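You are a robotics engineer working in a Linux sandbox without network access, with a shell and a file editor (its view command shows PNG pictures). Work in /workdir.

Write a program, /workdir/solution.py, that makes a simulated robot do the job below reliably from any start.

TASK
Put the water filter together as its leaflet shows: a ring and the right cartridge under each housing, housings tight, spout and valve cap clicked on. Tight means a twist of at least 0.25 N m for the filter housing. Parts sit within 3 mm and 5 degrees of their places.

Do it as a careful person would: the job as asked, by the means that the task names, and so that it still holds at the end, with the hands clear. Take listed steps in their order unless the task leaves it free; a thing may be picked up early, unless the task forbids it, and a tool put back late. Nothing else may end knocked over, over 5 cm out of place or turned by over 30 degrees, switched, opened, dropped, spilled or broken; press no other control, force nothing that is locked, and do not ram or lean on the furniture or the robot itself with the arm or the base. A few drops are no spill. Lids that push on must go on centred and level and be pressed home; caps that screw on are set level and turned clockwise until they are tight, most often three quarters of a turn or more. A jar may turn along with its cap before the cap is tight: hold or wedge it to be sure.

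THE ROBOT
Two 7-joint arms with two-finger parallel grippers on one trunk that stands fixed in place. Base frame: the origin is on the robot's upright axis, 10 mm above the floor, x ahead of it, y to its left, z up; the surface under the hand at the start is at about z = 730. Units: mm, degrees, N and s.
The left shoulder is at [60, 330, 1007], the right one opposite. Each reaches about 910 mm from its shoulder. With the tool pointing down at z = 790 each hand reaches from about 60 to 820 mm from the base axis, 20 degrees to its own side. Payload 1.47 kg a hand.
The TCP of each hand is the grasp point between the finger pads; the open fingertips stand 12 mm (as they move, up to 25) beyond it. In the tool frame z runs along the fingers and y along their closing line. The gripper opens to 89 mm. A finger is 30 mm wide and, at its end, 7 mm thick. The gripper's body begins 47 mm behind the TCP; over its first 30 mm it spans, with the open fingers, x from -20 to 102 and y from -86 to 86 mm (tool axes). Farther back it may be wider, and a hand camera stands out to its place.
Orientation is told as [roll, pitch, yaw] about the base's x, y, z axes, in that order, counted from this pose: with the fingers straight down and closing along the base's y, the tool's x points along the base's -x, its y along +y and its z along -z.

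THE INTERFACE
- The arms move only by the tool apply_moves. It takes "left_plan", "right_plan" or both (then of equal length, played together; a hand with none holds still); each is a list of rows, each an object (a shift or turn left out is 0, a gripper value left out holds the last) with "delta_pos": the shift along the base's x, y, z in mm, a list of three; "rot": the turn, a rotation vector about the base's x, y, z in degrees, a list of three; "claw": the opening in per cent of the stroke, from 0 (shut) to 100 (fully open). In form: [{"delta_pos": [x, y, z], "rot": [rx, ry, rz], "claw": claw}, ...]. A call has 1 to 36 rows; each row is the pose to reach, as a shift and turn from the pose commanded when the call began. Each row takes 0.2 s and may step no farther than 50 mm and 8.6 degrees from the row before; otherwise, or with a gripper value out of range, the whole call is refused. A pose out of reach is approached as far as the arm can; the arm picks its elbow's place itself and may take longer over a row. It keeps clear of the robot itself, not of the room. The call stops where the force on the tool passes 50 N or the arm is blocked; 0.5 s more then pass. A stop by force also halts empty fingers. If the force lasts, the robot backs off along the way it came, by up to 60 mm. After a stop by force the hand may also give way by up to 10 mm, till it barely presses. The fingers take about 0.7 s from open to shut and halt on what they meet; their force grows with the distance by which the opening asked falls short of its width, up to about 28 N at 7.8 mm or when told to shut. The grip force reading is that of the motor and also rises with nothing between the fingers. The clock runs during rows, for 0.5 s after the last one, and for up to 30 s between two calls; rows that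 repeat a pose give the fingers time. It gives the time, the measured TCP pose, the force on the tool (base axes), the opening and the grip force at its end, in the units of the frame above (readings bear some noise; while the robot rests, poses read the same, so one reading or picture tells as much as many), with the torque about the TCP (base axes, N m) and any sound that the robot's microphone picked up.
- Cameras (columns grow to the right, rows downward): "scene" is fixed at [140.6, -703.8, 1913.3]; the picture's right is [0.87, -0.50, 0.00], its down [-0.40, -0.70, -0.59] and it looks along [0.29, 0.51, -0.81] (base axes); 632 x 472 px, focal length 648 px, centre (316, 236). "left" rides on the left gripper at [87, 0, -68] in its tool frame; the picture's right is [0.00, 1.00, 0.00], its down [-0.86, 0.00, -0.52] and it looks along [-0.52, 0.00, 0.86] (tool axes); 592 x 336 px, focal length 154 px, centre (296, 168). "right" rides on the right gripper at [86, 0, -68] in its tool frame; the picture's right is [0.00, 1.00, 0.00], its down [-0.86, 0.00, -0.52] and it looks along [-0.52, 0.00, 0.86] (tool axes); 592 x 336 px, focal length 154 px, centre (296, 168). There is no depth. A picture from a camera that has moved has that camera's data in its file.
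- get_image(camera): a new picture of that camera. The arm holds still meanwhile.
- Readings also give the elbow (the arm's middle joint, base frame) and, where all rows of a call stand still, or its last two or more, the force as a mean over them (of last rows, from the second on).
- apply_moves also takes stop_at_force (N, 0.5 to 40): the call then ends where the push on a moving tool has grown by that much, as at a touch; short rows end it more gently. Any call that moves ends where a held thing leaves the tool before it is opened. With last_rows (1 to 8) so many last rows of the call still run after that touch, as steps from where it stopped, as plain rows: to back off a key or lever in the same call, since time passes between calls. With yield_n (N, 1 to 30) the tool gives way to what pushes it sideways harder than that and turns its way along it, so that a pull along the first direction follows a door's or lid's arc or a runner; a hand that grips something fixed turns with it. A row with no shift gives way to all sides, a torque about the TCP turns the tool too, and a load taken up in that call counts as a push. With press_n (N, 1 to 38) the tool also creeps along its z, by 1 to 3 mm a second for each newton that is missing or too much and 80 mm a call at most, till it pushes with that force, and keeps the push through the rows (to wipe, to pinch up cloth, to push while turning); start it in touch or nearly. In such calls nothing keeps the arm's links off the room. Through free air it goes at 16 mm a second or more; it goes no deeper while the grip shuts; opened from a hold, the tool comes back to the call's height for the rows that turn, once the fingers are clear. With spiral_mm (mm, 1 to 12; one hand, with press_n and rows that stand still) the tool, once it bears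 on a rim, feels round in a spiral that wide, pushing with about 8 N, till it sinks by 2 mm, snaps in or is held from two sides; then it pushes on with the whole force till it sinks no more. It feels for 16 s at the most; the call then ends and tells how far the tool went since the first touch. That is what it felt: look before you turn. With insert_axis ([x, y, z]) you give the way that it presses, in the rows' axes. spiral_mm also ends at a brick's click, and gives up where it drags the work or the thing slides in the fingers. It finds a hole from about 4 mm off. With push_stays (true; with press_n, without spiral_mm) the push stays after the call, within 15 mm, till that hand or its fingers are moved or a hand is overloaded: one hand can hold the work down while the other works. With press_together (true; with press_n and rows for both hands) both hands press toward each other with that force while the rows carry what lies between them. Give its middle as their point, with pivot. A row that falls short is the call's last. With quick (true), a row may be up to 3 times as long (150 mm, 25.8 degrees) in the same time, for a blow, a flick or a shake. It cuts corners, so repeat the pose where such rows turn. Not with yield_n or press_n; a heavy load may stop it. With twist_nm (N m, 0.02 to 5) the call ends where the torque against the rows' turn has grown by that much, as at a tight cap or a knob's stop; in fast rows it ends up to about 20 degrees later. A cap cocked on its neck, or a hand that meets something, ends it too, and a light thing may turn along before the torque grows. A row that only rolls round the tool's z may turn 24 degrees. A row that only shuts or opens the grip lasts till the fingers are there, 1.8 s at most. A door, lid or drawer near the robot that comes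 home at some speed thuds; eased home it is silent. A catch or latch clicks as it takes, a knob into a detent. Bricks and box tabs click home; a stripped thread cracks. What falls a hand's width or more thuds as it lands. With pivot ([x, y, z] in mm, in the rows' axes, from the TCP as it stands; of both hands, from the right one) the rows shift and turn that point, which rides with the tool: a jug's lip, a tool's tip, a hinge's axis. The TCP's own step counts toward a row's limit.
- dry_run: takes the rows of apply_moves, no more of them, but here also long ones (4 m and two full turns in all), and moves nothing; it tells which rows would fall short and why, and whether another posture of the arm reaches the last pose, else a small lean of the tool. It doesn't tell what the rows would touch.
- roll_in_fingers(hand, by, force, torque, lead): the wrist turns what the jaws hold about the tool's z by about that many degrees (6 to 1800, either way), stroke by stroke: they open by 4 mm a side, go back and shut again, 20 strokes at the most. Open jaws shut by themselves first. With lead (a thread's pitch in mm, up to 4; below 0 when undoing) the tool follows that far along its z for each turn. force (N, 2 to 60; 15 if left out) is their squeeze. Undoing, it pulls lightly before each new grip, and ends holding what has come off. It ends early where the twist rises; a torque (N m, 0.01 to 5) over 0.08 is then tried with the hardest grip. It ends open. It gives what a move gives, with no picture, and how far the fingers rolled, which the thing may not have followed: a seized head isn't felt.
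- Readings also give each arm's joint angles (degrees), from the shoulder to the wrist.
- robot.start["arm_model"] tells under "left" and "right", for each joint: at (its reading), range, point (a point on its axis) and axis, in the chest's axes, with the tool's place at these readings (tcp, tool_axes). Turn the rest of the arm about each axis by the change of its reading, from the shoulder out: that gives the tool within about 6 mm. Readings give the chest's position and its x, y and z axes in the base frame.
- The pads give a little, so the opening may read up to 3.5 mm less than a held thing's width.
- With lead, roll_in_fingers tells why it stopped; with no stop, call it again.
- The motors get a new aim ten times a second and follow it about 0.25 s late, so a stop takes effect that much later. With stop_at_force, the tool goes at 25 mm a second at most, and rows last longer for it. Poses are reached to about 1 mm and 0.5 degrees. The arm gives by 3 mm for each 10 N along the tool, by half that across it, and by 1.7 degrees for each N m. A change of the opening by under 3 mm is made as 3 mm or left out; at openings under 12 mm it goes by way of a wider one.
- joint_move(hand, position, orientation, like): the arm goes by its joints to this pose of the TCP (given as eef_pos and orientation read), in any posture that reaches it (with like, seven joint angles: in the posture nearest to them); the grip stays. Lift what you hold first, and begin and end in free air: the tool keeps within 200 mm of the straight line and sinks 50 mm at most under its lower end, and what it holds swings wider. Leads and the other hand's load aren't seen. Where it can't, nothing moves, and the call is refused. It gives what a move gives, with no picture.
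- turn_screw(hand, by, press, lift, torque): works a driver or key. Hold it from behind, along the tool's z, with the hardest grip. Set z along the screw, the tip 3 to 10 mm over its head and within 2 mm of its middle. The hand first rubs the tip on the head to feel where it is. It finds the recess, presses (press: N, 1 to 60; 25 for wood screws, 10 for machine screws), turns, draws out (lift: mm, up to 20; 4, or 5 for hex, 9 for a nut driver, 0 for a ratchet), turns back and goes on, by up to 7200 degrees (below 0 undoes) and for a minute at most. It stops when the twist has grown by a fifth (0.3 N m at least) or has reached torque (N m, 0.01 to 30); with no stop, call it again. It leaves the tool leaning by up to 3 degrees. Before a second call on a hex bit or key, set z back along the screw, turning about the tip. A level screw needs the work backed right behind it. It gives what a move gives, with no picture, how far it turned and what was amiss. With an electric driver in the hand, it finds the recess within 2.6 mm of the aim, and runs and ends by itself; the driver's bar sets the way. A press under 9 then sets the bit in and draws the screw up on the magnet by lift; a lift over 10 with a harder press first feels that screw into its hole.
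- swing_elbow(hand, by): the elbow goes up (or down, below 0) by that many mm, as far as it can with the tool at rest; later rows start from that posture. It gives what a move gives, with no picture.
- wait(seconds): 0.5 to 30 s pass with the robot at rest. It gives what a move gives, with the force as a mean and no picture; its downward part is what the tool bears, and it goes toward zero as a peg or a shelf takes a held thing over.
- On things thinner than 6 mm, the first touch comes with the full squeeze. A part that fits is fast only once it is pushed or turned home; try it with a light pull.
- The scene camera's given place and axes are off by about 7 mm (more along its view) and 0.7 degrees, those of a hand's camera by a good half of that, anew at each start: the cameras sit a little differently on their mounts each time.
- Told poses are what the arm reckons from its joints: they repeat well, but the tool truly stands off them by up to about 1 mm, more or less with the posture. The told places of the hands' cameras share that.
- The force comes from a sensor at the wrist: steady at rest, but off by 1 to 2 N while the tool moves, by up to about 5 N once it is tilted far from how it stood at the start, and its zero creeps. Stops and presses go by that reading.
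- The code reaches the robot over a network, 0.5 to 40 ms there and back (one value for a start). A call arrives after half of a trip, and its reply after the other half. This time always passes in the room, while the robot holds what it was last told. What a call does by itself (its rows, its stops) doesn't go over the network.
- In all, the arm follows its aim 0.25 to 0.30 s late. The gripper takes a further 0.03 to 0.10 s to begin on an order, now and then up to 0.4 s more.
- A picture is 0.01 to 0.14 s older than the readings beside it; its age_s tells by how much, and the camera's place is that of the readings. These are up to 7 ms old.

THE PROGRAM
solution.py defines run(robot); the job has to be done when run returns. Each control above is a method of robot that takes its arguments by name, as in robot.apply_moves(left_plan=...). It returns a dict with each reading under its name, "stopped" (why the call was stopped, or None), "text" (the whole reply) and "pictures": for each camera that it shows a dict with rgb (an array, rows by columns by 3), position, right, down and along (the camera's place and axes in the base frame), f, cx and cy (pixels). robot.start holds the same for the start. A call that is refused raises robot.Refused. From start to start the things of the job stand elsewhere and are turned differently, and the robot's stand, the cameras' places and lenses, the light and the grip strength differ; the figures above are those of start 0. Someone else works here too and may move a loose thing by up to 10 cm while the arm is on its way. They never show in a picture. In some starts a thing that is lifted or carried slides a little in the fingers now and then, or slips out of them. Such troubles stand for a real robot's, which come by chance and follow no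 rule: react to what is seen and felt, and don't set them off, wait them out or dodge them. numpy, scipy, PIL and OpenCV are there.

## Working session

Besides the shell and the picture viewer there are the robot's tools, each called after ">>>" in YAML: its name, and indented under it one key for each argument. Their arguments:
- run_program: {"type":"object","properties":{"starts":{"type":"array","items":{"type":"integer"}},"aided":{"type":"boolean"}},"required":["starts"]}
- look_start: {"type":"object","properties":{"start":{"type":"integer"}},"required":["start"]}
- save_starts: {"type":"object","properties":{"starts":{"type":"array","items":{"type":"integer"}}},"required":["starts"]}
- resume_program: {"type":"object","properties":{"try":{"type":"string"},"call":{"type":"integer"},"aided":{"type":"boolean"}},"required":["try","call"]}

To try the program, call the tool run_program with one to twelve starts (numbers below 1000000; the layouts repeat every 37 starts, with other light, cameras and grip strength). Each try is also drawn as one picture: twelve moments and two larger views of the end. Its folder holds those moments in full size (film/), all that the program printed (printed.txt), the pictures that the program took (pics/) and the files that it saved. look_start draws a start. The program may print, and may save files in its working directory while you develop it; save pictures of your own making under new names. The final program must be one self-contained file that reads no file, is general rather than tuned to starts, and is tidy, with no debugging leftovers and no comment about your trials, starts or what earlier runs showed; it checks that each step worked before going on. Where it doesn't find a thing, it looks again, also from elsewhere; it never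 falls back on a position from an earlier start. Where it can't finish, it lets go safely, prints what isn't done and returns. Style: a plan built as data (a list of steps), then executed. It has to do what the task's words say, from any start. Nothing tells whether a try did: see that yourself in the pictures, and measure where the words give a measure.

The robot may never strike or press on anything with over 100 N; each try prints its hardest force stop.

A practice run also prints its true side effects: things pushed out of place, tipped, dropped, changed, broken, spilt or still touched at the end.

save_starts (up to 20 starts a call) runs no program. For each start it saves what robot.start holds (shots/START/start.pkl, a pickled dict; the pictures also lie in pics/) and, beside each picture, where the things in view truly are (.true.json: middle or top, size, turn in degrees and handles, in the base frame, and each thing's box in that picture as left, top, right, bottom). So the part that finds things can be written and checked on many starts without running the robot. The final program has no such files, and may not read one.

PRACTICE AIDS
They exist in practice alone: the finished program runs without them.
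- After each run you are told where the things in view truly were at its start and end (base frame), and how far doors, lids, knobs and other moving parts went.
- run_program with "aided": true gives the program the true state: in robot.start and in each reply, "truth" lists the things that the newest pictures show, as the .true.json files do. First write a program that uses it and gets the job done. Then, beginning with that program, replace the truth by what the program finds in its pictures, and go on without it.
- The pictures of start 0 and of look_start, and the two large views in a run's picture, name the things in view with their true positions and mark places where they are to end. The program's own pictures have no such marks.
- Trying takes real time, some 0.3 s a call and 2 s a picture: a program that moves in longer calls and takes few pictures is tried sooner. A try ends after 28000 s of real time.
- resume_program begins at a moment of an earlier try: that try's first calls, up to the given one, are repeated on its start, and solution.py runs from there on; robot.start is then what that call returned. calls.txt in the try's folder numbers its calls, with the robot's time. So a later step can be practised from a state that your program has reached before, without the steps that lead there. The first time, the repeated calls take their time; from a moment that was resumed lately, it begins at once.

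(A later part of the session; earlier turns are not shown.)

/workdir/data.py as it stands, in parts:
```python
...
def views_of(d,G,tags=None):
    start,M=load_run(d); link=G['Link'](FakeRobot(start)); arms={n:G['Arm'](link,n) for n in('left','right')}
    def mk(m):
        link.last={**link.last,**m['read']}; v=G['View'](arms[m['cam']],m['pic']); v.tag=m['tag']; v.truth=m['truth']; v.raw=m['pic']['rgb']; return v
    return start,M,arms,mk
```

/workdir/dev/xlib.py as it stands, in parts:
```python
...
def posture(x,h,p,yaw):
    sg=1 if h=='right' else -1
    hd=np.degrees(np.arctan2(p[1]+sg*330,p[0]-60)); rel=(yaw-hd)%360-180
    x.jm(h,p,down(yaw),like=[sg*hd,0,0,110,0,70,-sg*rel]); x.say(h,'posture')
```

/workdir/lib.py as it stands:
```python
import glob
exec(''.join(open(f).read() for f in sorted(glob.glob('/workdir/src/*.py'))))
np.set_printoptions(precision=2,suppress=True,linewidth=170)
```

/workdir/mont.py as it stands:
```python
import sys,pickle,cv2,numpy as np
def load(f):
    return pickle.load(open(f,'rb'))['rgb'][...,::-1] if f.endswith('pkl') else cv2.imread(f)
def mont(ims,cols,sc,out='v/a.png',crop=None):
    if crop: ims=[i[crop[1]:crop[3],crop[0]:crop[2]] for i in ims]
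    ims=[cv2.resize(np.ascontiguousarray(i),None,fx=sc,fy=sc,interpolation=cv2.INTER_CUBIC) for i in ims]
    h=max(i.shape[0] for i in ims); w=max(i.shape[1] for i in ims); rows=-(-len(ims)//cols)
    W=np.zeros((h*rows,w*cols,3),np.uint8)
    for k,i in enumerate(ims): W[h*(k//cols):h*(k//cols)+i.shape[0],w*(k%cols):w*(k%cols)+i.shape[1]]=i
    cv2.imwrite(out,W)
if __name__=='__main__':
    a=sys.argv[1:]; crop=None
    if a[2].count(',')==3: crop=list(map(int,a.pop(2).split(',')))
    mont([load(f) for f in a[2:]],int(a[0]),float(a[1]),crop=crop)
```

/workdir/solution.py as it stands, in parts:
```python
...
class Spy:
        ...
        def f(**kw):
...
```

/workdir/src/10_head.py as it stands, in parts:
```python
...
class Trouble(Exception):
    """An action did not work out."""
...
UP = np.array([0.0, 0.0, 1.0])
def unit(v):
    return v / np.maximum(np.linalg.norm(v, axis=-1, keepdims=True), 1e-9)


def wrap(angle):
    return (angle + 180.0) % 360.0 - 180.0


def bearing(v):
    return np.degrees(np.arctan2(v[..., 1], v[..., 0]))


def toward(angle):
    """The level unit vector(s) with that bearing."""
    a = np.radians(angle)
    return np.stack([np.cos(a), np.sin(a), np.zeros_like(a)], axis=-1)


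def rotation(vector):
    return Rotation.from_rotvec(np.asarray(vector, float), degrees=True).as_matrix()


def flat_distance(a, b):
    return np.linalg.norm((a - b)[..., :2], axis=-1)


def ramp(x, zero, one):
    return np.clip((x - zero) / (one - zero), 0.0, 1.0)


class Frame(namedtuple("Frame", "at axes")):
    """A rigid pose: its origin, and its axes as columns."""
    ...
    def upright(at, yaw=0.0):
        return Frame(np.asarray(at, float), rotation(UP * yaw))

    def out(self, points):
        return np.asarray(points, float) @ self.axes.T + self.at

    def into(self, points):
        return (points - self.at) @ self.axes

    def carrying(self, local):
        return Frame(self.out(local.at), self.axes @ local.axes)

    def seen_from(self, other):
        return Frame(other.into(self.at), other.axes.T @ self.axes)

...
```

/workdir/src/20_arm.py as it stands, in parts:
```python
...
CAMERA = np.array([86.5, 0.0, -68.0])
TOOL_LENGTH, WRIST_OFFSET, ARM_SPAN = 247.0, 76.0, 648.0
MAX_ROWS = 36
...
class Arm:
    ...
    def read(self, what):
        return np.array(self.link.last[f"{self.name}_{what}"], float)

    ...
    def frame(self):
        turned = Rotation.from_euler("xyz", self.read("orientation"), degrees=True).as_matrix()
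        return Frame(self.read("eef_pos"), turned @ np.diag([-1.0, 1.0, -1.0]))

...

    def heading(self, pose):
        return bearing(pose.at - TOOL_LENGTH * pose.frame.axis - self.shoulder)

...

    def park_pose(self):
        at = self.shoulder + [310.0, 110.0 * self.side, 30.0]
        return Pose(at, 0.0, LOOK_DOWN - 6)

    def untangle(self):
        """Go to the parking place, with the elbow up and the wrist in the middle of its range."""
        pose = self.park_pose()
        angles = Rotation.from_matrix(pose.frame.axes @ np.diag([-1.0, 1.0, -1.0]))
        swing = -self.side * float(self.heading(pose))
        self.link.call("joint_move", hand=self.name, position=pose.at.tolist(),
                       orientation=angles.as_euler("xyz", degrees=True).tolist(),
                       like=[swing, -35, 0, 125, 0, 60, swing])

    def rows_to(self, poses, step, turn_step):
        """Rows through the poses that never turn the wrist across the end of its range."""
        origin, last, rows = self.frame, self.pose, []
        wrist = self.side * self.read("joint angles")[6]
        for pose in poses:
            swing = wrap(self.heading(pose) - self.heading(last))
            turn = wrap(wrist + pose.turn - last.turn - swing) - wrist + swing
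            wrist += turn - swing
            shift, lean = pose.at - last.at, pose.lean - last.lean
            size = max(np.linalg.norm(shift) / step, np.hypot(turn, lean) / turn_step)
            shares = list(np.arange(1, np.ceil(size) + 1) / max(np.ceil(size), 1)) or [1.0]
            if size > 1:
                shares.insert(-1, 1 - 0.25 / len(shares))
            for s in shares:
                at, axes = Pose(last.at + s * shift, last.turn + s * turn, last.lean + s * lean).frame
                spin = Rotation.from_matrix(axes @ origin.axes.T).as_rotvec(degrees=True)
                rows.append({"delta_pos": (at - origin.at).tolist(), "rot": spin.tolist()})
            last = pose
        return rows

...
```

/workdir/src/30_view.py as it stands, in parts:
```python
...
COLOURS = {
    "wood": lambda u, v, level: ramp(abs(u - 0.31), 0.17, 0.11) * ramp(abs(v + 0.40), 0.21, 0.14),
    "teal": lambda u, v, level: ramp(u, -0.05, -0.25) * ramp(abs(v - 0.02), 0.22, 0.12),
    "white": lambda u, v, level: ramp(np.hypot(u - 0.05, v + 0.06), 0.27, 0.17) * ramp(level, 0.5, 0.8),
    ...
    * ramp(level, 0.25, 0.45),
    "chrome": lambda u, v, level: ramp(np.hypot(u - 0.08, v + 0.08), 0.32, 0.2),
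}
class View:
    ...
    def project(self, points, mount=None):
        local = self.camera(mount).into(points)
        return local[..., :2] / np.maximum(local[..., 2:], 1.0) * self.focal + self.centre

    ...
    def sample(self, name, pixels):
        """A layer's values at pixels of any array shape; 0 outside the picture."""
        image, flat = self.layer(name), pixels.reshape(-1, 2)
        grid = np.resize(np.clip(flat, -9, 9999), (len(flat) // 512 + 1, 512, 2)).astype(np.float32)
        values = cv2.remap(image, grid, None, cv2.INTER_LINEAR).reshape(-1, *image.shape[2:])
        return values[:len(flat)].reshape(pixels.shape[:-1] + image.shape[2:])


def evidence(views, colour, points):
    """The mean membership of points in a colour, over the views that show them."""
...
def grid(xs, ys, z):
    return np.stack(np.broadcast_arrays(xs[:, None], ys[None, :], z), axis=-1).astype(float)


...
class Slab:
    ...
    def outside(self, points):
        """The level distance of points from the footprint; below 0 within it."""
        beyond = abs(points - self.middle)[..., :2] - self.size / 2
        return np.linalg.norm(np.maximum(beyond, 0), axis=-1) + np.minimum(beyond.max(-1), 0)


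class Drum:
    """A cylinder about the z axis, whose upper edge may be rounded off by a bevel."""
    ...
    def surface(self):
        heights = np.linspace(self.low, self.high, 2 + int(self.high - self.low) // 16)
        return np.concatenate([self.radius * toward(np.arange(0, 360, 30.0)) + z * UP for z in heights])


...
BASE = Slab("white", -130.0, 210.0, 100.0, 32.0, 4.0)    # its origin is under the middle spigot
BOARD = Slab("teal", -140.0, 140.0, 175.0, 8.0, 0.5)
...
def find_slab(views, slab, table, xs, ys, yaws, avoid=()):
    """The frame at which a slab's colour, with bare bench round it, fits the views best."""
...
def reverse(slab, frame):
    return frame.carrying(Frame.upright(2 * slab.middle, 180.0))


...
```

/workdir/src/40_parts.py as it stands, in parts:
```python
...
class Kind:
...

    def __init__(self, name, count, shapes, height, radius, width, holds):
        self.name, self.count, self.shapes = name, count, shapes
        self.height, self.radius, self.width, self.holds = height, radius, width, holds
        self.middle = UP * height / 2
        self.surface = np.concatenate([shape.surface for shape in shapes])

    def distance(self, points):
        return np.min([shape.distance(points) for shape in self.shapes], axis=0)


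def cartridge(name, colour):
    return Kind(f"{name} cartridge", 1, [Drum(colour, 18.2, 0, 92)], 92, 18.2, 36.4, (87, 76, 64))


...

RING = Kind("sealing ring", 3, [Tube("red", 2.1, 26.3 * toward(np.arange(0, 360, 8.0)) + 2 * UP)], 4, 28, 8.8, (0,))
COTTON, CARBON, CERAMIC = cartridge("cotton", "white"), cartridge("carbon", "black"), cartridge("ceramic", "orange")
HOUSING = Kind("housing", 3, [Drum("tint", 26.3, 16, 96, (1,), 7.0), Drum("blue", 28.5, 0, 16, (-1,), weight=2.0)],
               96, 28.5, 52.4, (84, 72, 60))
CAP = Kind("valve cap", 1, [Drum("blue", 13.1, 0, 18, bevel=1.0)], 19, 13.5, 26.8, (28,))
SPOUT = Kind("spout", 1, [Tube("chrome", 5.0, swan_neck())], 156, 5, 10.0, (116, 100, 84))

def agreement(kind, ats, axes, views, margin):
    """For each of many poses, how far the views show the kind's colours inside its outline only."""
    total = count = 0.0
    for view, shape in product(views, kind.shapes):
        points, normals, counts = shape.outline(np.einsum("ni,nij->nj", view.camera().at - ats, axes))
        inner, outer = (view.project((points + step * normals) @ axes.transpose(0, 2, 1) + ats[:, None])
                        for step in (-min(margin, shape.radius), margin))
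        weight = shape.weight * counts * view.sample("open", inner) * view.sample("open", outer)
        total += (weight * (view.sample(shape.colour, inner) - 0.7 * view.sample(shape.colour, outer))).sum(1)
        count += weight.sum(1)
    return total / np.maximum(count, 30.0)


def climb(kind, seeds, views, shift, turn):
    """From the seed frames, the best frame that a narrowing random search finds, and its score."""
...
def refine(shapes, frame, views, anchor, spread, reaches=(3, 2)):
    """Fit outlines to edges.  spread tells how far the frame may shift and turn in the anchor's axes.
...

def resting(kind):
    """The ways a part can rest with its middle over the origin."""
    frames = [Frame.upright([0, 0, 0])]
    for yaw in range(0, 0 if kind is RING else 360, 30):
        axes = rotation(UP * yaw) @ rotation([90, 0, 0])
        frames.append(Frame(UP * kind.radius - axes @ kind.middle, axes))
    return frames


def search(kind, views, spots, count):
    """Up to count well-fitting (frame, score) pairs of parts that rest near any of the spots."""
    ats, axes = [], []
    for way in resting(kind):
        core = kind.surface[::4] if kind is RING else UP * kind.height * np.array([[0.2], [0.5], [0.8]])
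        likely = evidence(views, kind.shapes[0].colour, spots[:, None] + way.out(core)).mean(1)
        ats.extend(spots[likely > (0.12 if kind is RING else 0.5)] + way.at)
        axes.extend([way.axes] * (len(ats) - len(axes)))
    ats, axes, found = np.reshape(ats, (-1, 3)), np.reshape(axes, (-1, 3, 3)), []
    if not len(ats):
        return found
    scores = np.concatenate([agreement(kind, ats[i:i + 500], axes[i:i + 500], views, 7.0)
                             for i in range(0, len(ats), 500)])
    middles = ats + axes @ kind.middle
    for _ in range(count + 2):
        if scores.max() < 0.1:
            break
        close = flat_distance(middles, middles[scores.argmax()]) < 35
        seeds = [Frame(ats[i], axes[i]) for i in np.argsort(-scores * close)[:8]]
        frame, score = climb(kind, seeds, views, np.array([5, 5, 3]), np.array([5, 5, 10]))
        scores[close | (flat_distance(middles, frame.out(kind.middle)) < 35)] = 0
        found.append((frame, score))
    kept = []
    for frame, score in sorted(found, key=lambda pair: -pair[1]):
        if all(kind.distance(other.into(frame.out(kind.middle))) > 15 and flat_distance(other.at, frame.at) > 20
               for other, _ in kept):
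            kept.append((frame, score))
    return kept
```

View /workdir/v/a.png

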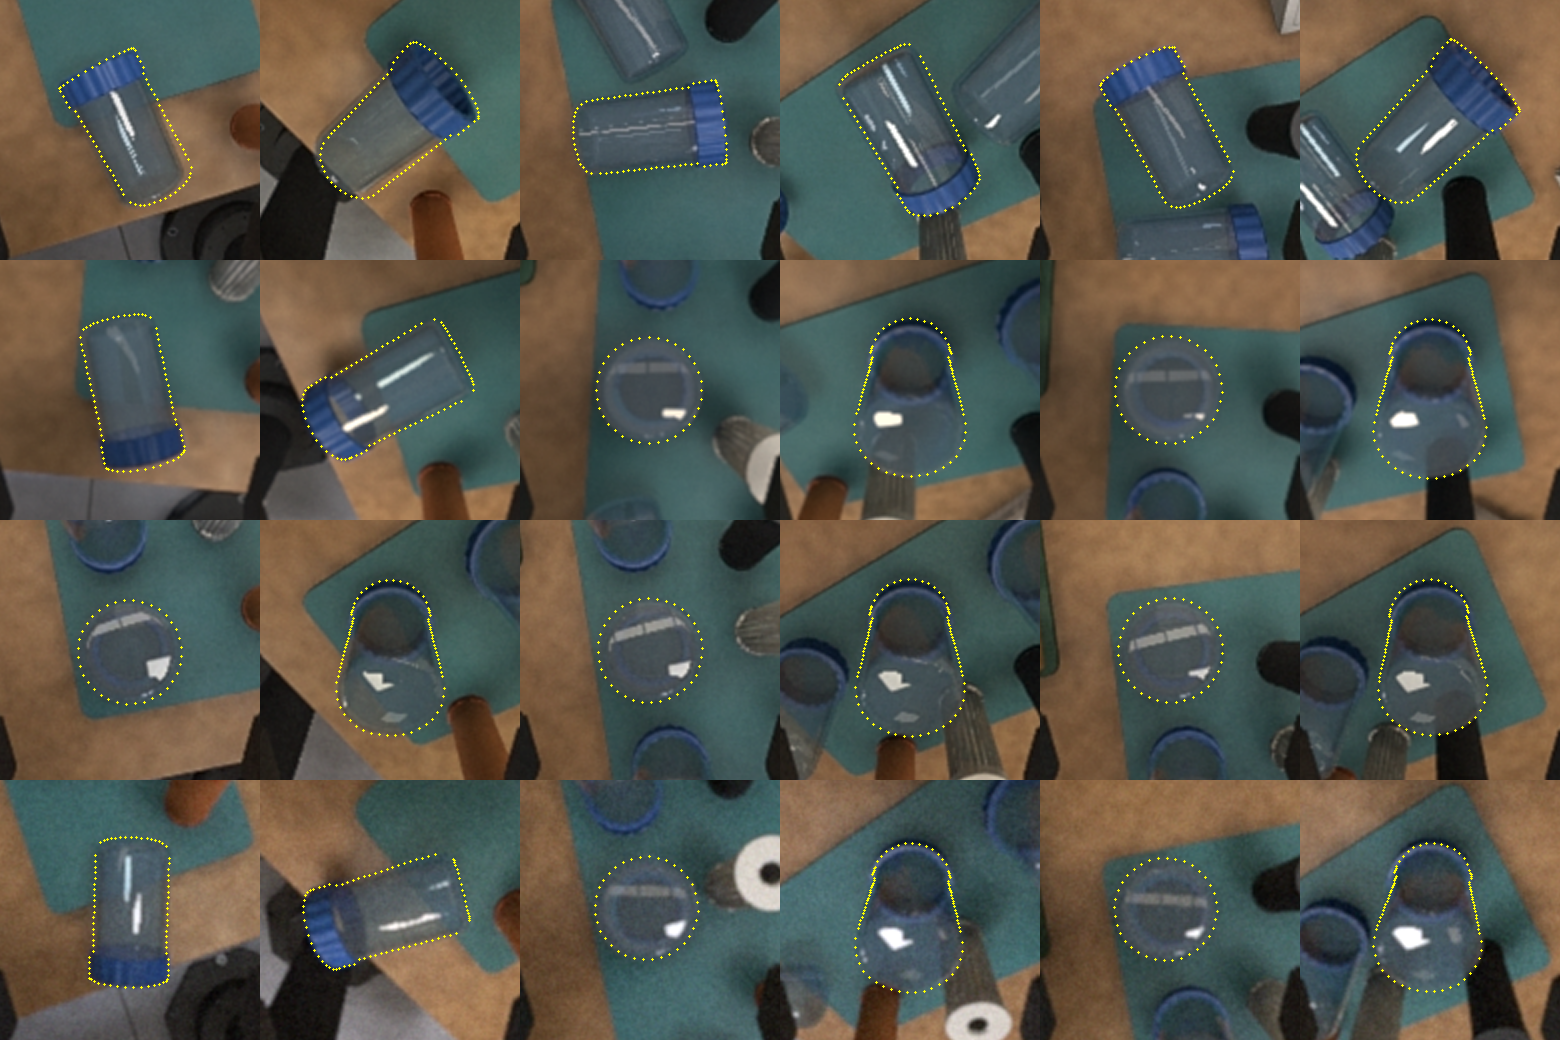

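```bash
cd /workdir && python - <<'E'
s=open('src/20_arm.py').read()
a=s.index('    def heading(self, pose):'); b=s.index('    def park_pose')
s=s[:a]+'''    def posture(self, pose):
        """The arm at a pose with its elbow up: its heading, its spare reach, the wrist's bend and roll."""
        x, y, along = pose.frame.axes.T
        hub = pose.at - TOOL_LENGTH * along - self.shoulder
        forearm = toward(bearing(hub))
        for _ in range(3):
            offset = unit(forearm - along * (forearm @ along))
            wrist = hub - WRIST_OFFSET * offset
            span, outward = np.linalg.norm(wrist), toward(bearing(wrist))
            cosine = (FOREARM ** 2 + span ** 2 - UPPER_ARM ** 2) / (2 * FOREARM * span)
            rise = np.arcsin(wrist[2] / span) - np.arccos(np.clip(cosine, -1, 1)) - np.radians(12.75)
            bend = 90 + np.degrees(rise - np.arctan2(along @ outward, -along[2]))
            if bend > 5:
                forearm = outward * np.cos(rise) + UP * np.sin(rise)
        spare = min(UPPER_ARM + FOREARM - span, wrist @ outward - 140)
        return bearing(wrist), spare, bend, np.degrees(np.arctan2(offset @ y, offset @ x))

    def slack(self, pose):
        """How far a pose lies inside the arm's reach and the wrist's range; below 0, outside."""
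        _, spare, bend, roll = self.posture(pose)
        return min(spare - 6, 2 * (bend - 18), 155 - bend, 0.7 * (155 - abs(roll)))

'''+s[b:]
s=s.replace('TOOL_LENGTH, WRIST_OFFSET, ARM_SPAN = 247.0, 76.0, 648.0','UPPER_ARM, FOREARM, WRIST_OFFSET, TOOL_LENGTH = 297.6, 351.1, 76.0, 247.0')
s=s.replace('swing = -self.side * float(self.heading(pose))','swing = -self.side * float(self.posture(pose)[0])')
s=s.replace('''        wrist = self.side * self.read("joint angles")[6]
        for pose in poses:
            swing = wrap(self.heading(pose) - self.heading(last))
            turn = wrap(wrist + pose.turn - last.turn - swing) - wrist + swing
            wrist += turn - swing
            shift, lean = pose.at - last.at, pose.lean - last.lean
''','''        for pose in poses:
            shift, turn, lean = pose.at - last.at, self.turn_between(last, pose), pose.lean - last.lean
''')
s=s.replace('''    def rows_to(self, poses, step, turn_step):
        """Rows through the poses that never turn the wrist across the end of its range."""
''','''    def turn_between(self, first, second):
        """The turn from one pose to another that does not cross the end of the wrist's range."""
        swing, _, _, roll = np.subtract(self.posture(second), self.posture(first))
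        return swing + roll + wrap(second.turn - first.turn - swing - roll)

    def rows_to(self, poses, step, turn_step):
''')
open('src/20_arm.py','w').write(s)
E
cat > t_post.py <<'E'
from lib import *; from data import *
import re
for r in [27,4]:
    start,M,arms,mk=views_of(f'009_start{r}',globals())
    for l in open(f'runs/009_start{r}/log.txt'):
        q=re.search(r' ([lr]) \d+ .*-> (\[.*?\]) (\[.*?\]) F.* q(\[.*?\])',l)
        if not q or int(l.split()[0])%4!=1: continue
        a=arms[{'l':'left','r':'right'}[q[1]]]; a.link.last={a.name+'_eef_pos':eval(q[2]),a.name+'_orientation':eval(q[3])}
        J=eval(q[4]); print(q[1],np.round(a.posture(a.pose)),J,'roll',a.side*J[6])
print(start['arm_model']['left']['range'])
E
python t_post.py
```

```text
l [ -38.  187.   81. -142.] [41, -13, -3, 112, -1, 81, -142] roll -142.0
l [ 10. 129.  30. -18.] [-43, -27, 30, 140, 35, 36, -36] roll -36.0
l [-46. 195.   4.   0.] [-1, 1, 46, 140, -7, 4, 6] roll 6.0
l [-46. 156.  60.  90.] [20, 17, 29, 104, -9, 61, 96] roll 96.0
l [-33. 175.  53.  70.] [20, 18, 15, 109, -6, 54, 74] roll 74.0
l [-29.  57.  67.  70.] [22, 42, 11, 72, -8, 67, 74] roll 74.0
l [-25.  59.  40.   0.] [11, 48, 22, 72, -23, 42, 12] roll 12.0
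l [-25. 194.  52.  70.] [-21, 20, 49, 114, -19, 54, 83] roll 83.0
l [-22. 105.  60.  70.] [-8, 37, 40, 89, -26, 64, 85] roll 85.0
l [-20.  85.  36.  -0.] [-12, 50, 46, 80, -47, 46, 25] roll 25.0
r [ 29. 124.  32. -31.] [-30, -43, 52, 140, 41, 41, -11] roll 11.0
r [ 11. 181.  59. -90.] [-104, -30, 104, 110, 32, 66, 67] roll -67.0
r [ 10. 114.  80.  -0.] [-30, 32, 51, 92, -22, 84, 16] roll -16.0
r [-22.  76. -13.   0.] [-123, 9, 87, 150, -108, 0, 91] roll -91.0
r [-42.  42. -14.   0.] [-161, 27, 103, 159, -104, 15, 78] roll -78.0
r [-26. 226.  17.  -0.] [-90, 26, 67, 118, -51, 27, 36] roll -36.0
r [-26.  23.  54.  30.] [-152, 66, 143, 150, -38, 66, 12] roll -12.0
l [ 18. 187.  81. 162.] [-79, -23, 49, 112, 18, 84, 146] roll 146.0
l [ 10. 130.  30. -18.] [-43, -27, 30, 140, 34, 36, -35] roll -35.0
l [-16. 177.   3.  -0.] [-25, -2, 43, 143, 9, 3, -7] roll -7.0
l [-16. 174.  58.  90.] [-10, 14, 28, 109, -8, 59, 96] roll 96.0
l [  1. 208.  47.  70.] [-30, -1, 29, 134, 1, 47, 69] roll 69.0
l [  6. 211.  50.  70.] [-33, 13, 28, 118, -8, 51, 76] roll 76.0
l [  5. 101.  60.  70.] [-22, 34, 22, 88, -14, 61, 78] roll 78.0
l [ 15. 189.  46.  70.] [-40, -5, 24, 138, 3, 47, 67] roll 67.0
l [ 14. 178.  53.  69.] [-32, 18, 20, 110, -7, 53, 75] roll 75.0
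l [13. 89. 61. 70.] [-25, 36, 15, 84, -10, 62, 76] roll 76.0
r [ 29. 124.  32. -31.] [-30, -42, 52, 140, 40, 41, -11] roll 11.0
r [ 43. 157.  60. -90.] [-76, -42, 103, 102, 43, 72, 61] roll -61.0
r [43. 90. 83. -0.] [-98, -41, 125, 83, 29, 89, -19] roll 19.0
r [ 16. 191.  -8.   1.] [-136, -18, 162, 133, 78, 0, -67] roll 67.0
r [  6. 147. -11.   0.] [-128, -14, 145, 138, 94, 0, -80] roll 80.0
r [  9. 131.  23.   0.] [-132, -40, 131, 94, 51, 34, -32] roll 32.0
r [-26.  22.  54.  31.] [-55, -53, 21, 151, 37, 64, -51] roll 51.0
[[-175.0, 175.0], [-116.0, 118.0], [-175.0, 175.0], [-3.0, 181.0], [-175.0, 175.0], [-95.0, 178.0], [-175.0, 175.0]]
```

```bash
cd /workdir && cat > t_x.py <<'E'
from lib import *; from data import *
cal=pickle.load(open('cal9.pkl','rb'))
start,M,arms,mk=views_of(f'009_start35',globals())
for m in M[6:20]: print(m['tag'],m['read']['left_eef_pos'],[t['centre'][:2] for t in m['truth'] if 'hous' in t['name']])
R=[]
for r in [0,4,8,9,27,29,35,30]:
    start,M,arms,mk=views_of(f'009_start{r}',globals())
    F,mo=cal[r]; f=Frame(*F[0])
    for a in arms: arms[a].mount=mo[a]
    V=[mk(m) for m in M if m['tag']=='calib']
    o=[]
    for P,rad in(([169,-26,33],8),([169,26,50],11)):
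        g=grid(np.arange(-16,16.1,.5),np.arange(-16,16.1,.5),0.)+P
        im=np.median([v.sample('rgb',v.project(f.out(g)))[...,2] for v in V if v.sample('open',v.project(f.out(P))[None])[0]>.9],axis=0)
        R.append(im)
from mont import *
mont([np.dstack([np.clip(i,0,255).astype(np.uint8)]*3) for i in R[::2]+R[1::2]],8,3)
E
python t_x.py
```

```text
calib [487.0, -0.6, 929.0] [[493.0, 223.0], [643.0, 224.0], [733.0, 225.0]]
calib [486.4, -0.8, 929.0] [[493.0, 223.0], [643.0, 224.0], [733.0, 225.0]]
above ceramic cartridge [430.7, 144.3, 884.5] [[493.0, 223.0], [643.0, 224.0], [733.0, 225.0]]
hover ceramic cartridge [466.0, 127.2, 884.0] [[493.0, 223.0], [643.0, 224.0], [733.0, 225.0]]
above cotton cartridge [606.5, 151.3, 883.9] [[493.0, 223.0], [643.0, 224.0], [733.0, 225.0]]
hover cotton cartridge [644.9, 138.0, 884.3] [[493.0, 223.0], [643.0, 224.0], [733.0, 225.0]]
above carbon cartridge [712.7, 143.6, 884.1] [[493.0, 223.0], [643.0, 224.0], [733.0, 225.0]]
hover carbon cartridge [751.0, 131.6, 883.6] [[493.0, 223.0], [643.0, 224.0], [733.0, 225.0]]
above filter housing [454.8, 233.3, 884.2] [[493.0, 223.0], [643.0, 224.0], [733.0, 225.0]]
hover filter housing [493.6, 222.8, 884.4] [[493.0, 223.0], [643.0, 224.0], [733.0, 225.0]]
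above filter housing [604.6, 230.2, 883.8] [[493.0, 223.0], [597.0, 213.0], [733.0, 225.0]]
hover filter housing [642.6, 223.8, 884.2] [[493.0, 223.0], [597.0, 213.0], [733.0, 225.0]]
above filter housing [694.5, 231.8, 884.3] [[493.0, 223.0], [597.0, 213.0], [733.0, 225.0]]
hover filter housing [732.7, 224.5, 883.8] [[493.0, 223.0], [597.0, 213.0], [733.0, 225.0]]
```

View /workdir/v/a.png

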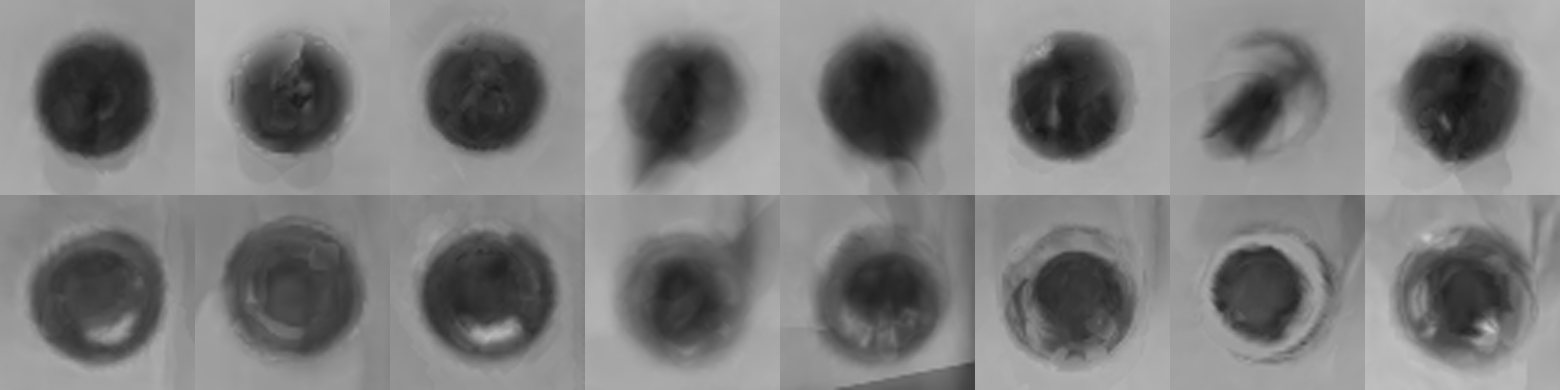

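```bash
cd /workdir && python - <<'E'
s=open('src/30_view.py').read()
s=s.replace('''ramp(abs(v + 0.40), 0.21, 0.14),''','''ramp(abs(v + 0.40), 0.21, 0.14)
    * ramp(level, 1.7, 1.5),''')
open('src/30_view.py','w').write(s)
s=open('src/40_parts.py').read()
a=s.index('def resting(kind):')
s=s[:a]+'''def resting(kind):
    """The ways a part can rest on a flat top with its middle over the origin."""
    standing = {SPOUT: [], HOUSING: [0, 180]}.get(kind, [0])
    frames = [Frame(UP * kind.height * flip / 180, rotation([flip, 0, 0])) for flip in standing]
    for roll, yaw in product({RING: [], SPOUT: [90, -90]}.get(kind, [90]), range(0, 360, 10 if kind is SPOUT else 30)):
        axes = rotation(UP * yaw) @ rotation([roll, 0, 0])
        frames.append(Frame(UP * kind.radius - axes @ kind.middle, axes))
    return frames


def search(kind, views, spots, tries):
    """The best (frame, score) pairs for parts that rest near any of the spots, best first."""
    core = kind.surface[::5] if kind in (RING, SPOUT) else UP * kind.height * np.array([[0.2], [0.5], [0.8]])
    ats, axes = [], []
    for way in resting(kind):
        likely = evidence(views, kind.shapes[0].colour, spots[:, None] + way.out(core)).mean(1)
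        ats.extend(spots[likely > (0.5 if len(core) == 3 else 0.15)] + way.at)
        axes.extend([way.axes] * (len(ats) - len(axes)))
    ats, axes, found = np.reshape(ats, (-1, 3)), np.reshape(axes, (-1, 3, 3)), []
    scores = np.concatenate([[]] + [agreement(kind, ats[i:i + 500], axes[i:i + 500], views, 7.0)
                                    for i in range(0, len(ats), 500)])
    middles = ats + axes @ kind.middle
    while len(found) < tries and scores.max(initial=0) > 0.1:
        close = flat_distance(middles, middles[scores.argmax()]) < 35
        fits = []
        for group in (close & (axes[:, 2, 2] > 0.5), close & (axes[:, 2, 2] <= 0.5)):
            seeds = [Frame(ats[i], axes[i]) for i in np.argsort(-scores * group)[:8] if group[i]]
            if seeds:
                frame, score = climb(kind, seeds, views, np.array([5, 5, 3]), np.array([6, 6, 10]))
                fits.append((frame, score - 0.06 * (frame.tilt > 50)))
        found.append(max(fits, key=lambda fit: fit[1]))
        scores[close | (flat_distance(middles, found[-1][0].out(kind.middle)) < 35)] = 0
    return sorted(found, key=lambda fit: -fit[1])


def score_of(kind, frame, views):
    return float(agreement(kind, frame.at[None], frame.axes[None], views, 4.0)[0])


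'''
s=s.replace('''    def __init__(self, name, count, shapes, height, radius, width, holds):
        self.name, self.count, self.shapes = name, count, shapes
''','''    def __init__(self, name, count, shapes, height, radius, width, holds, least_score):
        self.name, self.count, self.shapes, self.least_score = name, count, shapes, least_score
''')
s=s.replace('(87, 76, 64))','(87, 76, 64), 0.42)').replace('8.8, (0,))','8.8, (0,), 0.4)').replace('(84, 72, 60))','(84, 72, 60), 0.27)').replace('(28,))','(28,), 0.35)').replace('(116, 100, 84))','(116, 100, 84), 0.2)')
open('src/40_parts.py','w').write(s)
E
cat > src/50_bench.py <<'E'
# ---------------------------------------------------------------- what is on the bench

COLLARS, VALVE, SOCKET = [(-85.0, 0.0), (0.0, 0.0), (85.0, 0.0)], (168.7, -26.0), (168.7, 26.0)    # on the base
RING_RESTS, HOLDER = [(-90.0, 40.0), (0.0, 40.0), (90.0, 40.0)], (89.5, -45.0)                  # on the seal board
INLET = (-136.0, 0.0, 16.0)
FITTINGS = np.concatenate(
    [Drum("white", radius, 32, top).surface + (*place, 0) for place, radius, top in
     [(c, 22, 46) for c in COLLARS] + [(c, 5.5, 56) for c in COLLARS] + [(VALVE, 5, 46), (SOCKET, 11, 50)]]
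    + [grid(np.arange(-130, 211, 10), np.arange(-50, 51, 10), 32).reshape(-1, 3)])
XS, YS = np.arange(200, 1000, 5.0), np.arange(-850, 750, 5.0)


class Part:
    def __init__(self, kind, frame):
        self.kind, self.frame, self.seated = kind, frame, False

    @property
    def middle(self):
        return self.frame.out(self.kind.middle)


class Bench:
    """The base, the boards, the parts, and a mound over everything else that stands there."""

    def __init__(self):
        self.top, self.base, self.boards, self.parts = 740.0, None, [], []
        self.bare = self.clutter = self.spots = None

    def find_slabs(self, views):
        base = find_slab(views, BASE, self.top, XS, YS, range(0, 180, 4))
        boards = []
        while len(boards) < 2 and None not in boards:
            boards.append(find_slab(views, BOARD, self.top, XS, YS, range(-88, 92, 4), boards))
        if None in (base, *boards):
            raise Trouble("the base or a board is not in sight")
        self.base, self.boards = base, boards

    def orient_slabs(self, views):
        """Turn the base's frame so that its collars fit, and put the seal board first."""
        def plainness(base):
            patch = grid(np.arange(112, 140, 3), np.arange(-14, 15, 3), BASE.height)
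            shades = [view.sample("rgb", view.project(base.out(patch)))[..., 1] for view in views]
            return np.median([shade.std() / shade.mean() for shade in shades if shade.min() > 0])

        def rings_on(board):
            points = np.concatenate([RING.surface + (*rest, 16) for rest in RING_RESTS])
            return evidence(views, "red", board.out(points)).mean()

        self.base = min(self.base, reverse(BASE, self.base), key=plainness)
        self.boards = sorted((max(board, reverse(BOARD, board), key=rings_on) for board in self.boards),
                             key=rings_on, reverse=True)

    def move_base(self, base):
        for part in self.parts:
            if part.seated:
                part.frame = base.carrying(part.frame.seen_from(self.base))
        self.base = base

    def floor(self, points):
        """The height of the flat top under points."""
        slabs = [(BASE, self.base)] + [(BOARD, board) for board in self.boards]
        return self.top + np.max([slab.height * (slab.outside(f.into(points)) < 0) for slab, f in slabs], axis=0)

    def map_clutter(self, views):
        cells = grid(XS, YS, self.top)
        self.bare = evidence(views, "wood", cells) > 0.2
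        free = ndimage.binary_opening(self.bare, iterations=2) | (self.floor(cells) > self.top)
        labels, _ = ndimage.label(ndimage.binary_closing(free, iterations=2))
        free = ndimage.binary_closing(labels == np.bincount(labels[labels > 0]).argmax(), iterations=4)
        other = ndimage.binary_opening(~free, iterations=6, border_value=1)
        depth = 5.0 * ndimage.distance_transform_edt(other)
        mound = cells + UP * np.minimum(25 + 1.8 * depth, 270)[..., None]
        behind_edge = np.maximum.accumulate(free, axis=0)
        self.clutter = mound[::3, ::3][(other & behind_edge)[::3, ::3]]
        self.spots = cells[::2, ::2][depth[::2, ::2] < 15]
        self.spots[:, 2] = self.floor(self.spots)

    def loose(self, kind):
        return [part for part in self.parts if part.kind is kind and not part.seated]

    def room(self, points, ignoring=None):
        """The distance of points from the inlet and from all known parts but one."""
        return np.min([np.linalg.norm(points - self.base.out(INLET), axis=-1) - 16]
                      + [p.kind.distance(p.frame.into(points)) - 26 * (p.kind is RING)
                         for p in self.parts if p is not ignoring], axis=0)

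    def obstacles(self, ignoring):
        return np.concatenate([self.base.out(FITTINGS)]
                              + [p.frame.out(p.kind.surface) for p in self.parts if p not in ignoring])

    def sightings(self, kind, views, spots, tries, ignoring=None):
        """The frames at which the views show a part of that kind that is not known already."""
        if kind is SPOUT:
            seeds = [self.boards[0].carrying(Frame.upright((*HOLDER, 8), yaw)) for yaw in range(0, 360, 3)]
            frame, score = climb(kind, seeds, views, np.zeros(3), 2 * UP)
            if score > kind.least_score:
                yield frame
        spots = spots[self.room(spots + 10 * UP, ignoring) > 4] + 6 * UP * (kind is RING)
        for frame, score in search(kind, views, spots, tries):
            if score > kind.least_score and self.room(frame.out(kind.middle), ignoring) > 0.4 * kind.radius - 26 * (kind is RING) * 0.3:
                yield frame

    def take_stock(self, views):
        self.parts = [part for part in self.parts if part.seated]
        for kind in (CERAMIC, CARBON, COTTON, HOUSING, RING, CAP, SPOUT):
            missing = kind.count - sum(part.kind is kind for part in self.parts)
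            for _, frame in zip(range(missing), self.sightings(kind, views, self.spots, missing + 2)):
                self.parts.append(Part(kind, self.settle(kind, frame, views)))

    def settle(self, kind, frame, views):
        """Fit a part finely; one that is about upright stands square on what is under it."""
        if kind is SPOUT:
            return frame
        frame, _ = refine(kind.shapes, frame, views, Frame.upright(frame.out(kind.middle)), [5] * 3 + [15] * 3, (4, 3, 2))
        if frame.tilt > 90 and kind in (RING, COTTON, CARBON, CERAMIC):
            frame = frame.carrying(Frame(2 * kind.middle, rotation([180, 0, 0])))
        if frame.tilt > (6 if kind is RING else 13):
            return frame
        at = frame.out(kind.middle) - kind.middle
        on_floor = at[2] < self.floor(at) + (4 if kind is RING else 9)
        frame = Frame.upright([*at[:2], self.floor(at) if on_floor else at[2]])
        return refine(kind.shapes, frame, views, frame, [5, 5, 0.01 if on_floor else 3] + [0.001] * 3, (4, 3, 2))[0]


E
cat > t_stock.py <<'E'
from lib import *; from data import *; from mont import *
import time,sys
cal=pickle.load(open('cal9.pkl','rb'))
N={RING:'sealing ring',COTTON:'cotton cartridge',CARBON:'carbon cartridge',CERAMIC:'ceramic cartridge',HOUSING:'filter housing',CAP:'valve cap',SPOUT:'swan-neck spout'}
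def err(k,f,T):
    c=f.out(k.middle+[36*(k is SPOUT),0,0]); t=min((t for t in T if t['name']==N[k]),key=lambda t:np.linalg.norm(c-t['centre']))
    return '%s %.0f/%.0f'%(k.name[:3],np.linalg.norm(c-t['centre']),f.tilt-t['tilt'])+(' y%.1f'%wrap(f.yaw-t['yaw']) if k is SPOUT else '')
ims=[]
for r in [0,4,8,9,27,29,35,30]:
    start,M,arms,mk=views_of(f'009_start{r}',globals())
    F,mo=cal[r]; z=F[0][0][2]
    for n in arms: arms[n].mount=mo[n]
    V=[mk(m) for m in M if m['cam']!='scene' and m['tag'] in('survey','calib')]; S=[v for v in V if v.tag=='survey']
    b=Bench(); b.top=z; b.base=reverse(BASE,Frame(*F[0])); b.boards=[Frame(*f) for f in F[1:]]; t=time.time()
    b.orient_slabs(V); b.map_clutter(V); b.take_stock(S)
    print(r,'%.1fs'%(time.time()-t),round(b.base.yaw-Frame(*F[0]).yaw),*[err(p.kind,p.frame,start['truth'])+' %.2f|'%score_of(p.kind,p.frame,S) for p in b.parts])
    im=np.zeros((len(XS),len(YS),3),np.uint8); im[b.bare]=(40,80,120)
    for p in b.clutter: cv2.circle(im,(int((p[1]-YS[0])/5),int((p[0]-XS[0])/5)),1,(0,int(min(255,40+p[2]-z)),0),-1)
    for p in b.obstacles([]): im[int((p[0]-XS[0])/5),int((p[1]-YS[0])/5)]=255
    ims.append(im[::-1,::-1])
mont(ims,2,2)
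E
python t_stock.py
```

```text
0 7.8s -180 cer 1/0 0.98| car 1/0 0.79| cot 1/0 0.93| hou 1/0 0.76| hou 4/4 0.64| sea 1/0 0.97| sea 2/0 0.96| sea 1/0 0.96| val 1/0 0.94| spo 2/-1 y0.3 0.53|
4 6.6s 0 car 1/0 0.77| cot 1/0 0.93| hou 2/0 0.54| hou 1/2 0.77| hou 79/-5 0.56| sea 1/0 0.97| sea 1/0 0.96| sea 1/0 0.91| val 1/0 0.95| spo 1/-1 y-0.5 0.52|
8 7.9s -180 cer 1/0 0.81| car 1/0 0.79| cot 1/0 0.92| hou 1/0 0.51| hou 1/0 0.53| hou 1/0 0.51| sea 1/0 0.96| sea 1/0 0.95| sea 1/0 0.96| val 1/-1 1.00| spo 1/-1 y-0.0 0.61|
9 7.7s 180 cer 1/0 0.74| cot 1/0 0.87| hou 1/0 0.64| hou 1/1 0.72| hou 1/0 0.58| sea 2/0 0.98| sea 2/0 0.94| sea 1/0 0.96| val 2/0 0.94| spo 2/-1 y0.8 0.51|
27 7.3s 180 cer 1/0 0.86| car 1/0 0.80| cot 1/0 0.87| hou 2/0 0.68| hou 3/1 0.81| hou 2/0 0.74| sea 2/0 0.97| sea 2/0 0.96| sea 1/0 0.94| val 1/78 0.97| spo 1/-1 y-0.0 0.52|
29 7.5s 180 cer 1/0 0.98| car 555/16 0.63| cot 2/0 0.94| hou 3/0 0.59| hou 3/0 0.57| hou 2/-1 0.74| sea 1/0 0.96| sea 2/0 0.95| sea 2/0 0.95| val 1/-20 0.94| spo 3/-1 y-0.8 0.48|
35 7.4s 0 cer 1/0 0.98| cot 1/0 0.91| hou 2/0 0.64| hou 1/-1 0.61| hou 79/-24 0.57| sea 1/0 0.94| sea 1/0 0.96| sea 1/0 0.93| val 2/0 0.98| spo 2/-1 y0.2 0.50|
30 7.3s 180 cer 1/0 0.87| car 1/0 0.73| cot 1/0 0.92| hou 1/0 0.64| hou 0/0 0.58| hou 3/2 0.65| sea 2/0 0.95| sea 1/0 0.94| sea 2/0 0.94| val 1/0 0.97| spo 2/-1 y-0.3 0.61|
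```

View /workdir/v/a.png

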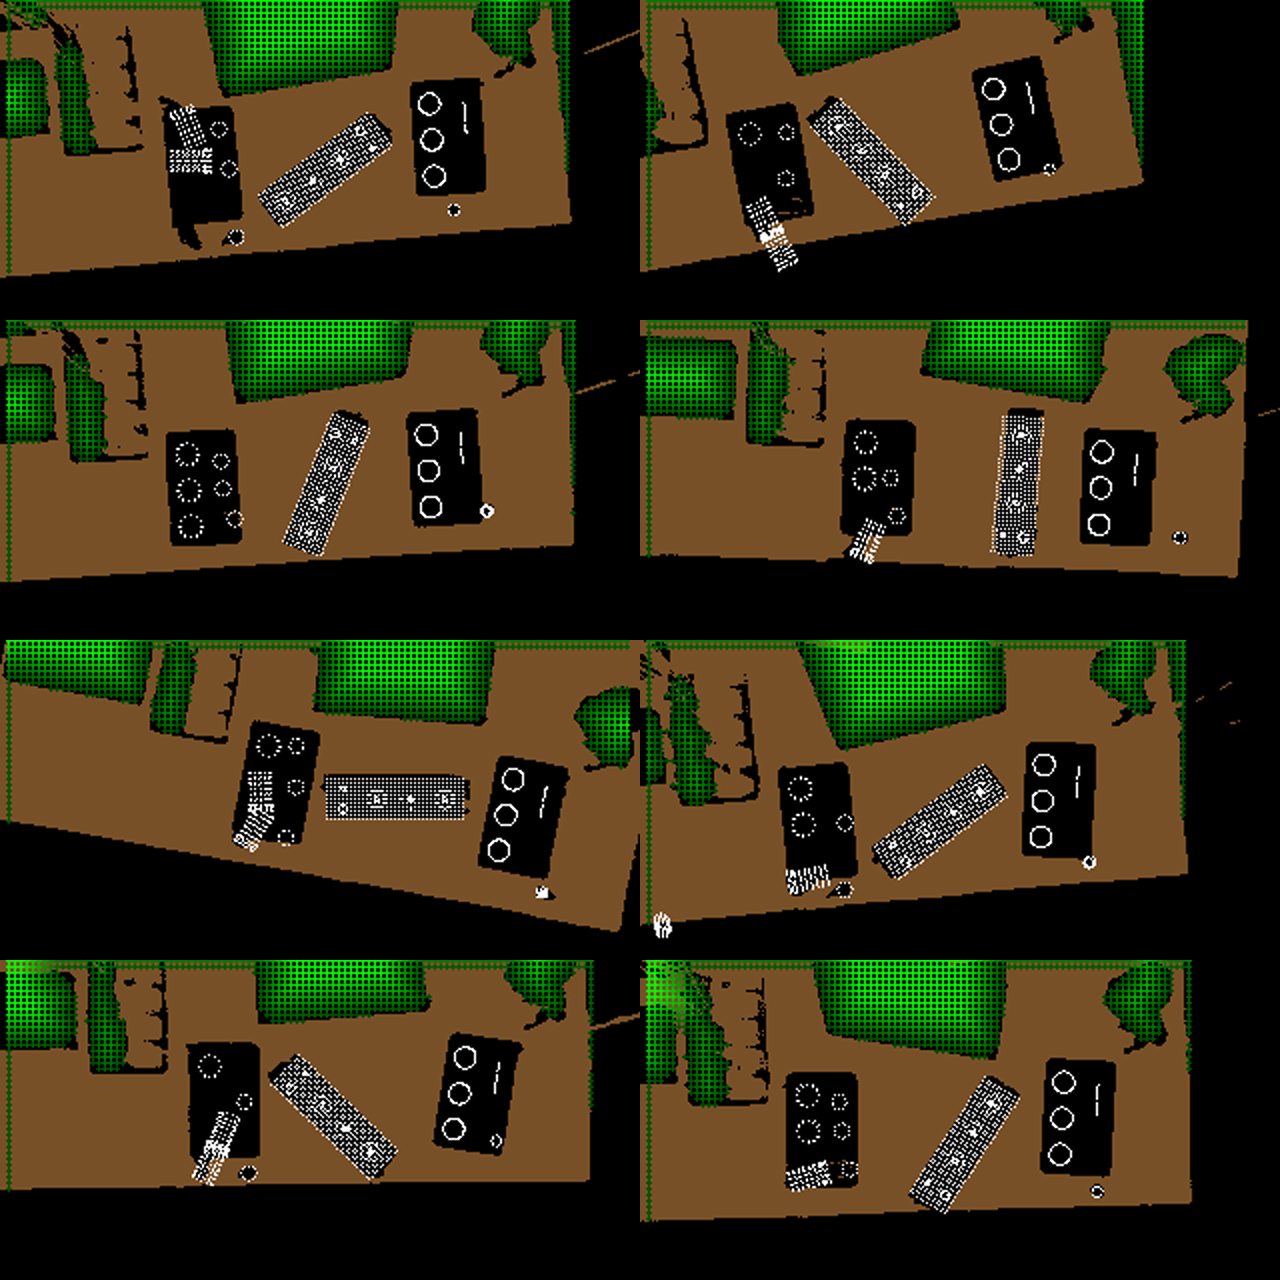

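```bash
cd /workdir && python - <<'E'
s=open('src/50_bench.py').read()
a=s.index('        def plainness(base):'); b=s.index('        def rings_on')
s=s[:a]+'''        def whiteness(base):
            patch = grid(np.arange(-6, 7, 3), np.arange(-6, 7, 3), 0)
            points = base.out([patch + (*VALVE, 35), patch + (*SOCKET, 50)])
            return evidence(views, "shade", points).mean() - 0.3 * evidence(views, "blue", base.out([INLET]))[0]

'''+s[b:]
s=s.replace('key=plainness','key=whiteness').replace('so that its collars fit','so that its dark fittings and its blue inlet fit')
a=s.index('    def map_clutter'); b=s.index('    def loose')
s=s[:a]+'''    def map_clutter(self, wood):
        cells = grid(XS, YS, self.top)
        known = self.floor(cells) > self.top
        for part in self.parts:
            known |= flat_distance(cells, part.middle) < (75 if part.frame.tilt > 45 else 40)
        known = grown(known, 15)
        behind_edge = np.maximum.accumulate(~grown(wood < 0.35, 10), axis=0)
        other = ~grown(~grown((wood < 0.35) & ~known & behind_edge, 60), 60) & ~known
        depth = CELL * ndimage.distance_transform_edt(other)
        self.clutter = (cells + UP * np.minimum(25 + 1.8 * depth, 270)[..., None])[::3, ::3][other[::3, ::3]]
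        self.clearings = cells[::8, ::8][~grown((wood < 0.35) | other | (self.floor(cells) > self.top), 48)[::8, ::8]]

'''+s[b:]
a=s.index('    def room'); b=s.index('    def obstacles')
s=s[:a]+'''    def room(self, points, ignoring=None):
        """The distance of points from the inlet and from all known parts but one."""
        return np.min([np.linalg.norm(points - self.base.out(INLET), axis=-1) - 12]
                      + [p.kind.distance(p.frame.into(points)) for p in self.parts if p is not ignoring], axis=0)

'''+s[b:]
a=s.index('        spots = spots[self.room'); b=s.index('    def settle')
s=s[:a]+'''        spots = spots[self.room(spots + 10 * UP, ignoring) > 2] + 6 * UP * (kind is RING)
        for frame, score in search(kind, views, spots, tries):
            room = self.room(frame.out(kind.core), ignoring)
            if score > kind.least_score and (np.median(room) > 3 if kind is RING else room.min() > 0):
                yield frame

    def take_stock(self, views):
        cells = grid(XS, YS, self.top)
        wood = evidence(views, "wood", cells)
        cells[..., 2] = self.floor(cells)
        on_bench = ~grown(~grown(~grown(wood < 0.35, 10) | (cells[..., 2] > self.top), 70), 70)
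        self.spots = cells[::2, ::2][on_bench[::2, ::2]]
        self.parts = [part for part in self.parts if part.seated]
        for kind in (CERAMIC, CARBON, COTTON, HOUSING, RING, CAP, SPOUT):
            missing = kind.count - sum(part.kind is kind for part in self.parts)
            for _, frame in zip(range(missing), self.sightings(kind, views, self.spots, 2 * kind.count + 3)):
                self.parts.append(Part(kind, self.settle(kind, frame, views)))
        self.map_clutter(wood)

'''+s[b:]
s=s.replace('self.bare = self.clutter = self.spots = None','self.spots = self.clutter = self.clearings = None')
s=s.replace('XS, YS = np.arange(200, 1000, 5.0), np.arange(-850, 750, 5.0)\n','''CELL = 5.0
XS, YS = np.arange(200, 1000, CELL), np.arange(-850, 750, CELL)


def grown(mask, distance):
    return CELL * ndimage.distance_transform_edt(~mask) <= distance
''')
open('src/50_bench.py','w').write(s)
s=open('src/40_parts.py').read()
s=s.replace('''    core = kind.surface[::5] if kind in (RING, SPOUT) else UP * kind.height * np.array([[0.2], [0.5], [0.8]])
''','').replace('way.out(core)','way.out(kind.core)').replace('(0.5 if len(core) == 3 else 0.15)','(0.15 if kind.thin else 0.4)')
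s=s.replace('''for shape in shapes])

''','''for shape in shapes])
        self.thin = isinstance(shapes[0], Tube)
        self.core = self.surface[::5] if self.thin else np.linspace(0.1, 0.9, 4)[:, None] * height * UP

''',1)
s=s.replace("count += weight.sum(1)","count += (0.8 * weight + 0.2 * shape.weight * counts).sum(1)")
open('src/40_parts.py','w').write(s)
s=open('src/30_view.py').read()
s=s.replace('''    "chrome":''','''    "shade": lambda u, v, level: ramp(level * np.exp(v), 0.0, 2.0),
    "chrome":''')
open('src/30_view.py','w').write(s)
s=open('t_stock.py').read()
s=s.replace('b.map_clutter(V); ','').replace("im[b.bare]=(40,80,120)","im[evidence(S,'wood',grid(XS,YS,z))>.35]=(40,80,120)\n    for p in b.clearings: cv2.circle(im,(int((p[1]-YS[0])/5),int((p[0]-XS[0])/5)),1,(255,0,0),-1)")
open('t_stock.py','w').write(s)
E
python t_stock.py
```

```text
0 9.7s 0 cer 1/0 0.95| car 1/0 0.77| cot 1/0 0.91| hou 1/-0 0.72| hou 4/5 0.63| sea 1/0 0.92| sea 2/0 0.92| sea 1/0 0.91| val 640/102 0.77| spo 2/-1 y0.1 0.44|
4 8.9s 0 cot 1/0 0.83| hou 2/0 0.49| hou 1/2 0.69| sea 1/0 0.97| sea 1/0 0.96| sea 1/0 0.85| val 1/0 0.93| spo 1/-1 y-0.5 0.44|
8 9.6s 0 cer 1/0 0.80| cot 1/0 0.90| hou 1/0 0.48| hou 1/0 0.50| hou 1/0 0.48| sea 1/0 0.93| sea 1/0 0.91| sea 1/0 0.91| val 1/-1 0.90| spo 1/-1 y-0.0 0.52|
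9 9.9s 0 cer 1/0 0.73| cot 1/0 0.86| hou 1/0 0.62| hou 1/0 0.57| hou 1/0 0.69| sea 2/0 0.89| sea 2/0 0.85| sea 1/0 0.88| val 2/0 0.79| spo 2/-1 y0.8 0.43|
27 10.2s 0 cer 1/0 0.86| cot 1/0 0.87| hou 2/0 0.65| hou 3/1 0.81| hou 2/0 0.74| sea 2/0 0.88| sea 2/0 0.87| sea 1/0 0.86| val 3/0 0.80| spo 1/-1 y-0.1 0.44|
29 9.7s 0 cer 1/0 0.89| car 2/0 0.75| cot 2/0 0.89| hou 3/0 0.54| hou 3/0 0.52| hou 2/-0 0.64| sea 2/0 0.92| sea 1/0 0.93| sea 2/0 0.91| val 6/-34 0.72| spo 3/-1 y-0.8 0.43|
35 9.4s 0 cer 1/0 0.98| cot 1/0 0.90| hou 2/0 0.60| hou 1/-1 0.59| hou 1/0 0.43| sea 1/0 0.88| sea 1/0 0.82| sea 1/0 0.85| val 2/0 0.90| spo 2/-1 y0.2 0.39|
30 9.2s 0 cer 1/0 0.81| cot 1/0 0.88| hou 1/0 0.60| hou 1/0 0.55| hou 3/2 0.60| sea 2/0 0.91| sea 1/0 0.91| sea 2/0 0.91| val 1/0 0.83| spo 2/-1 y-0.3 0.54|
```

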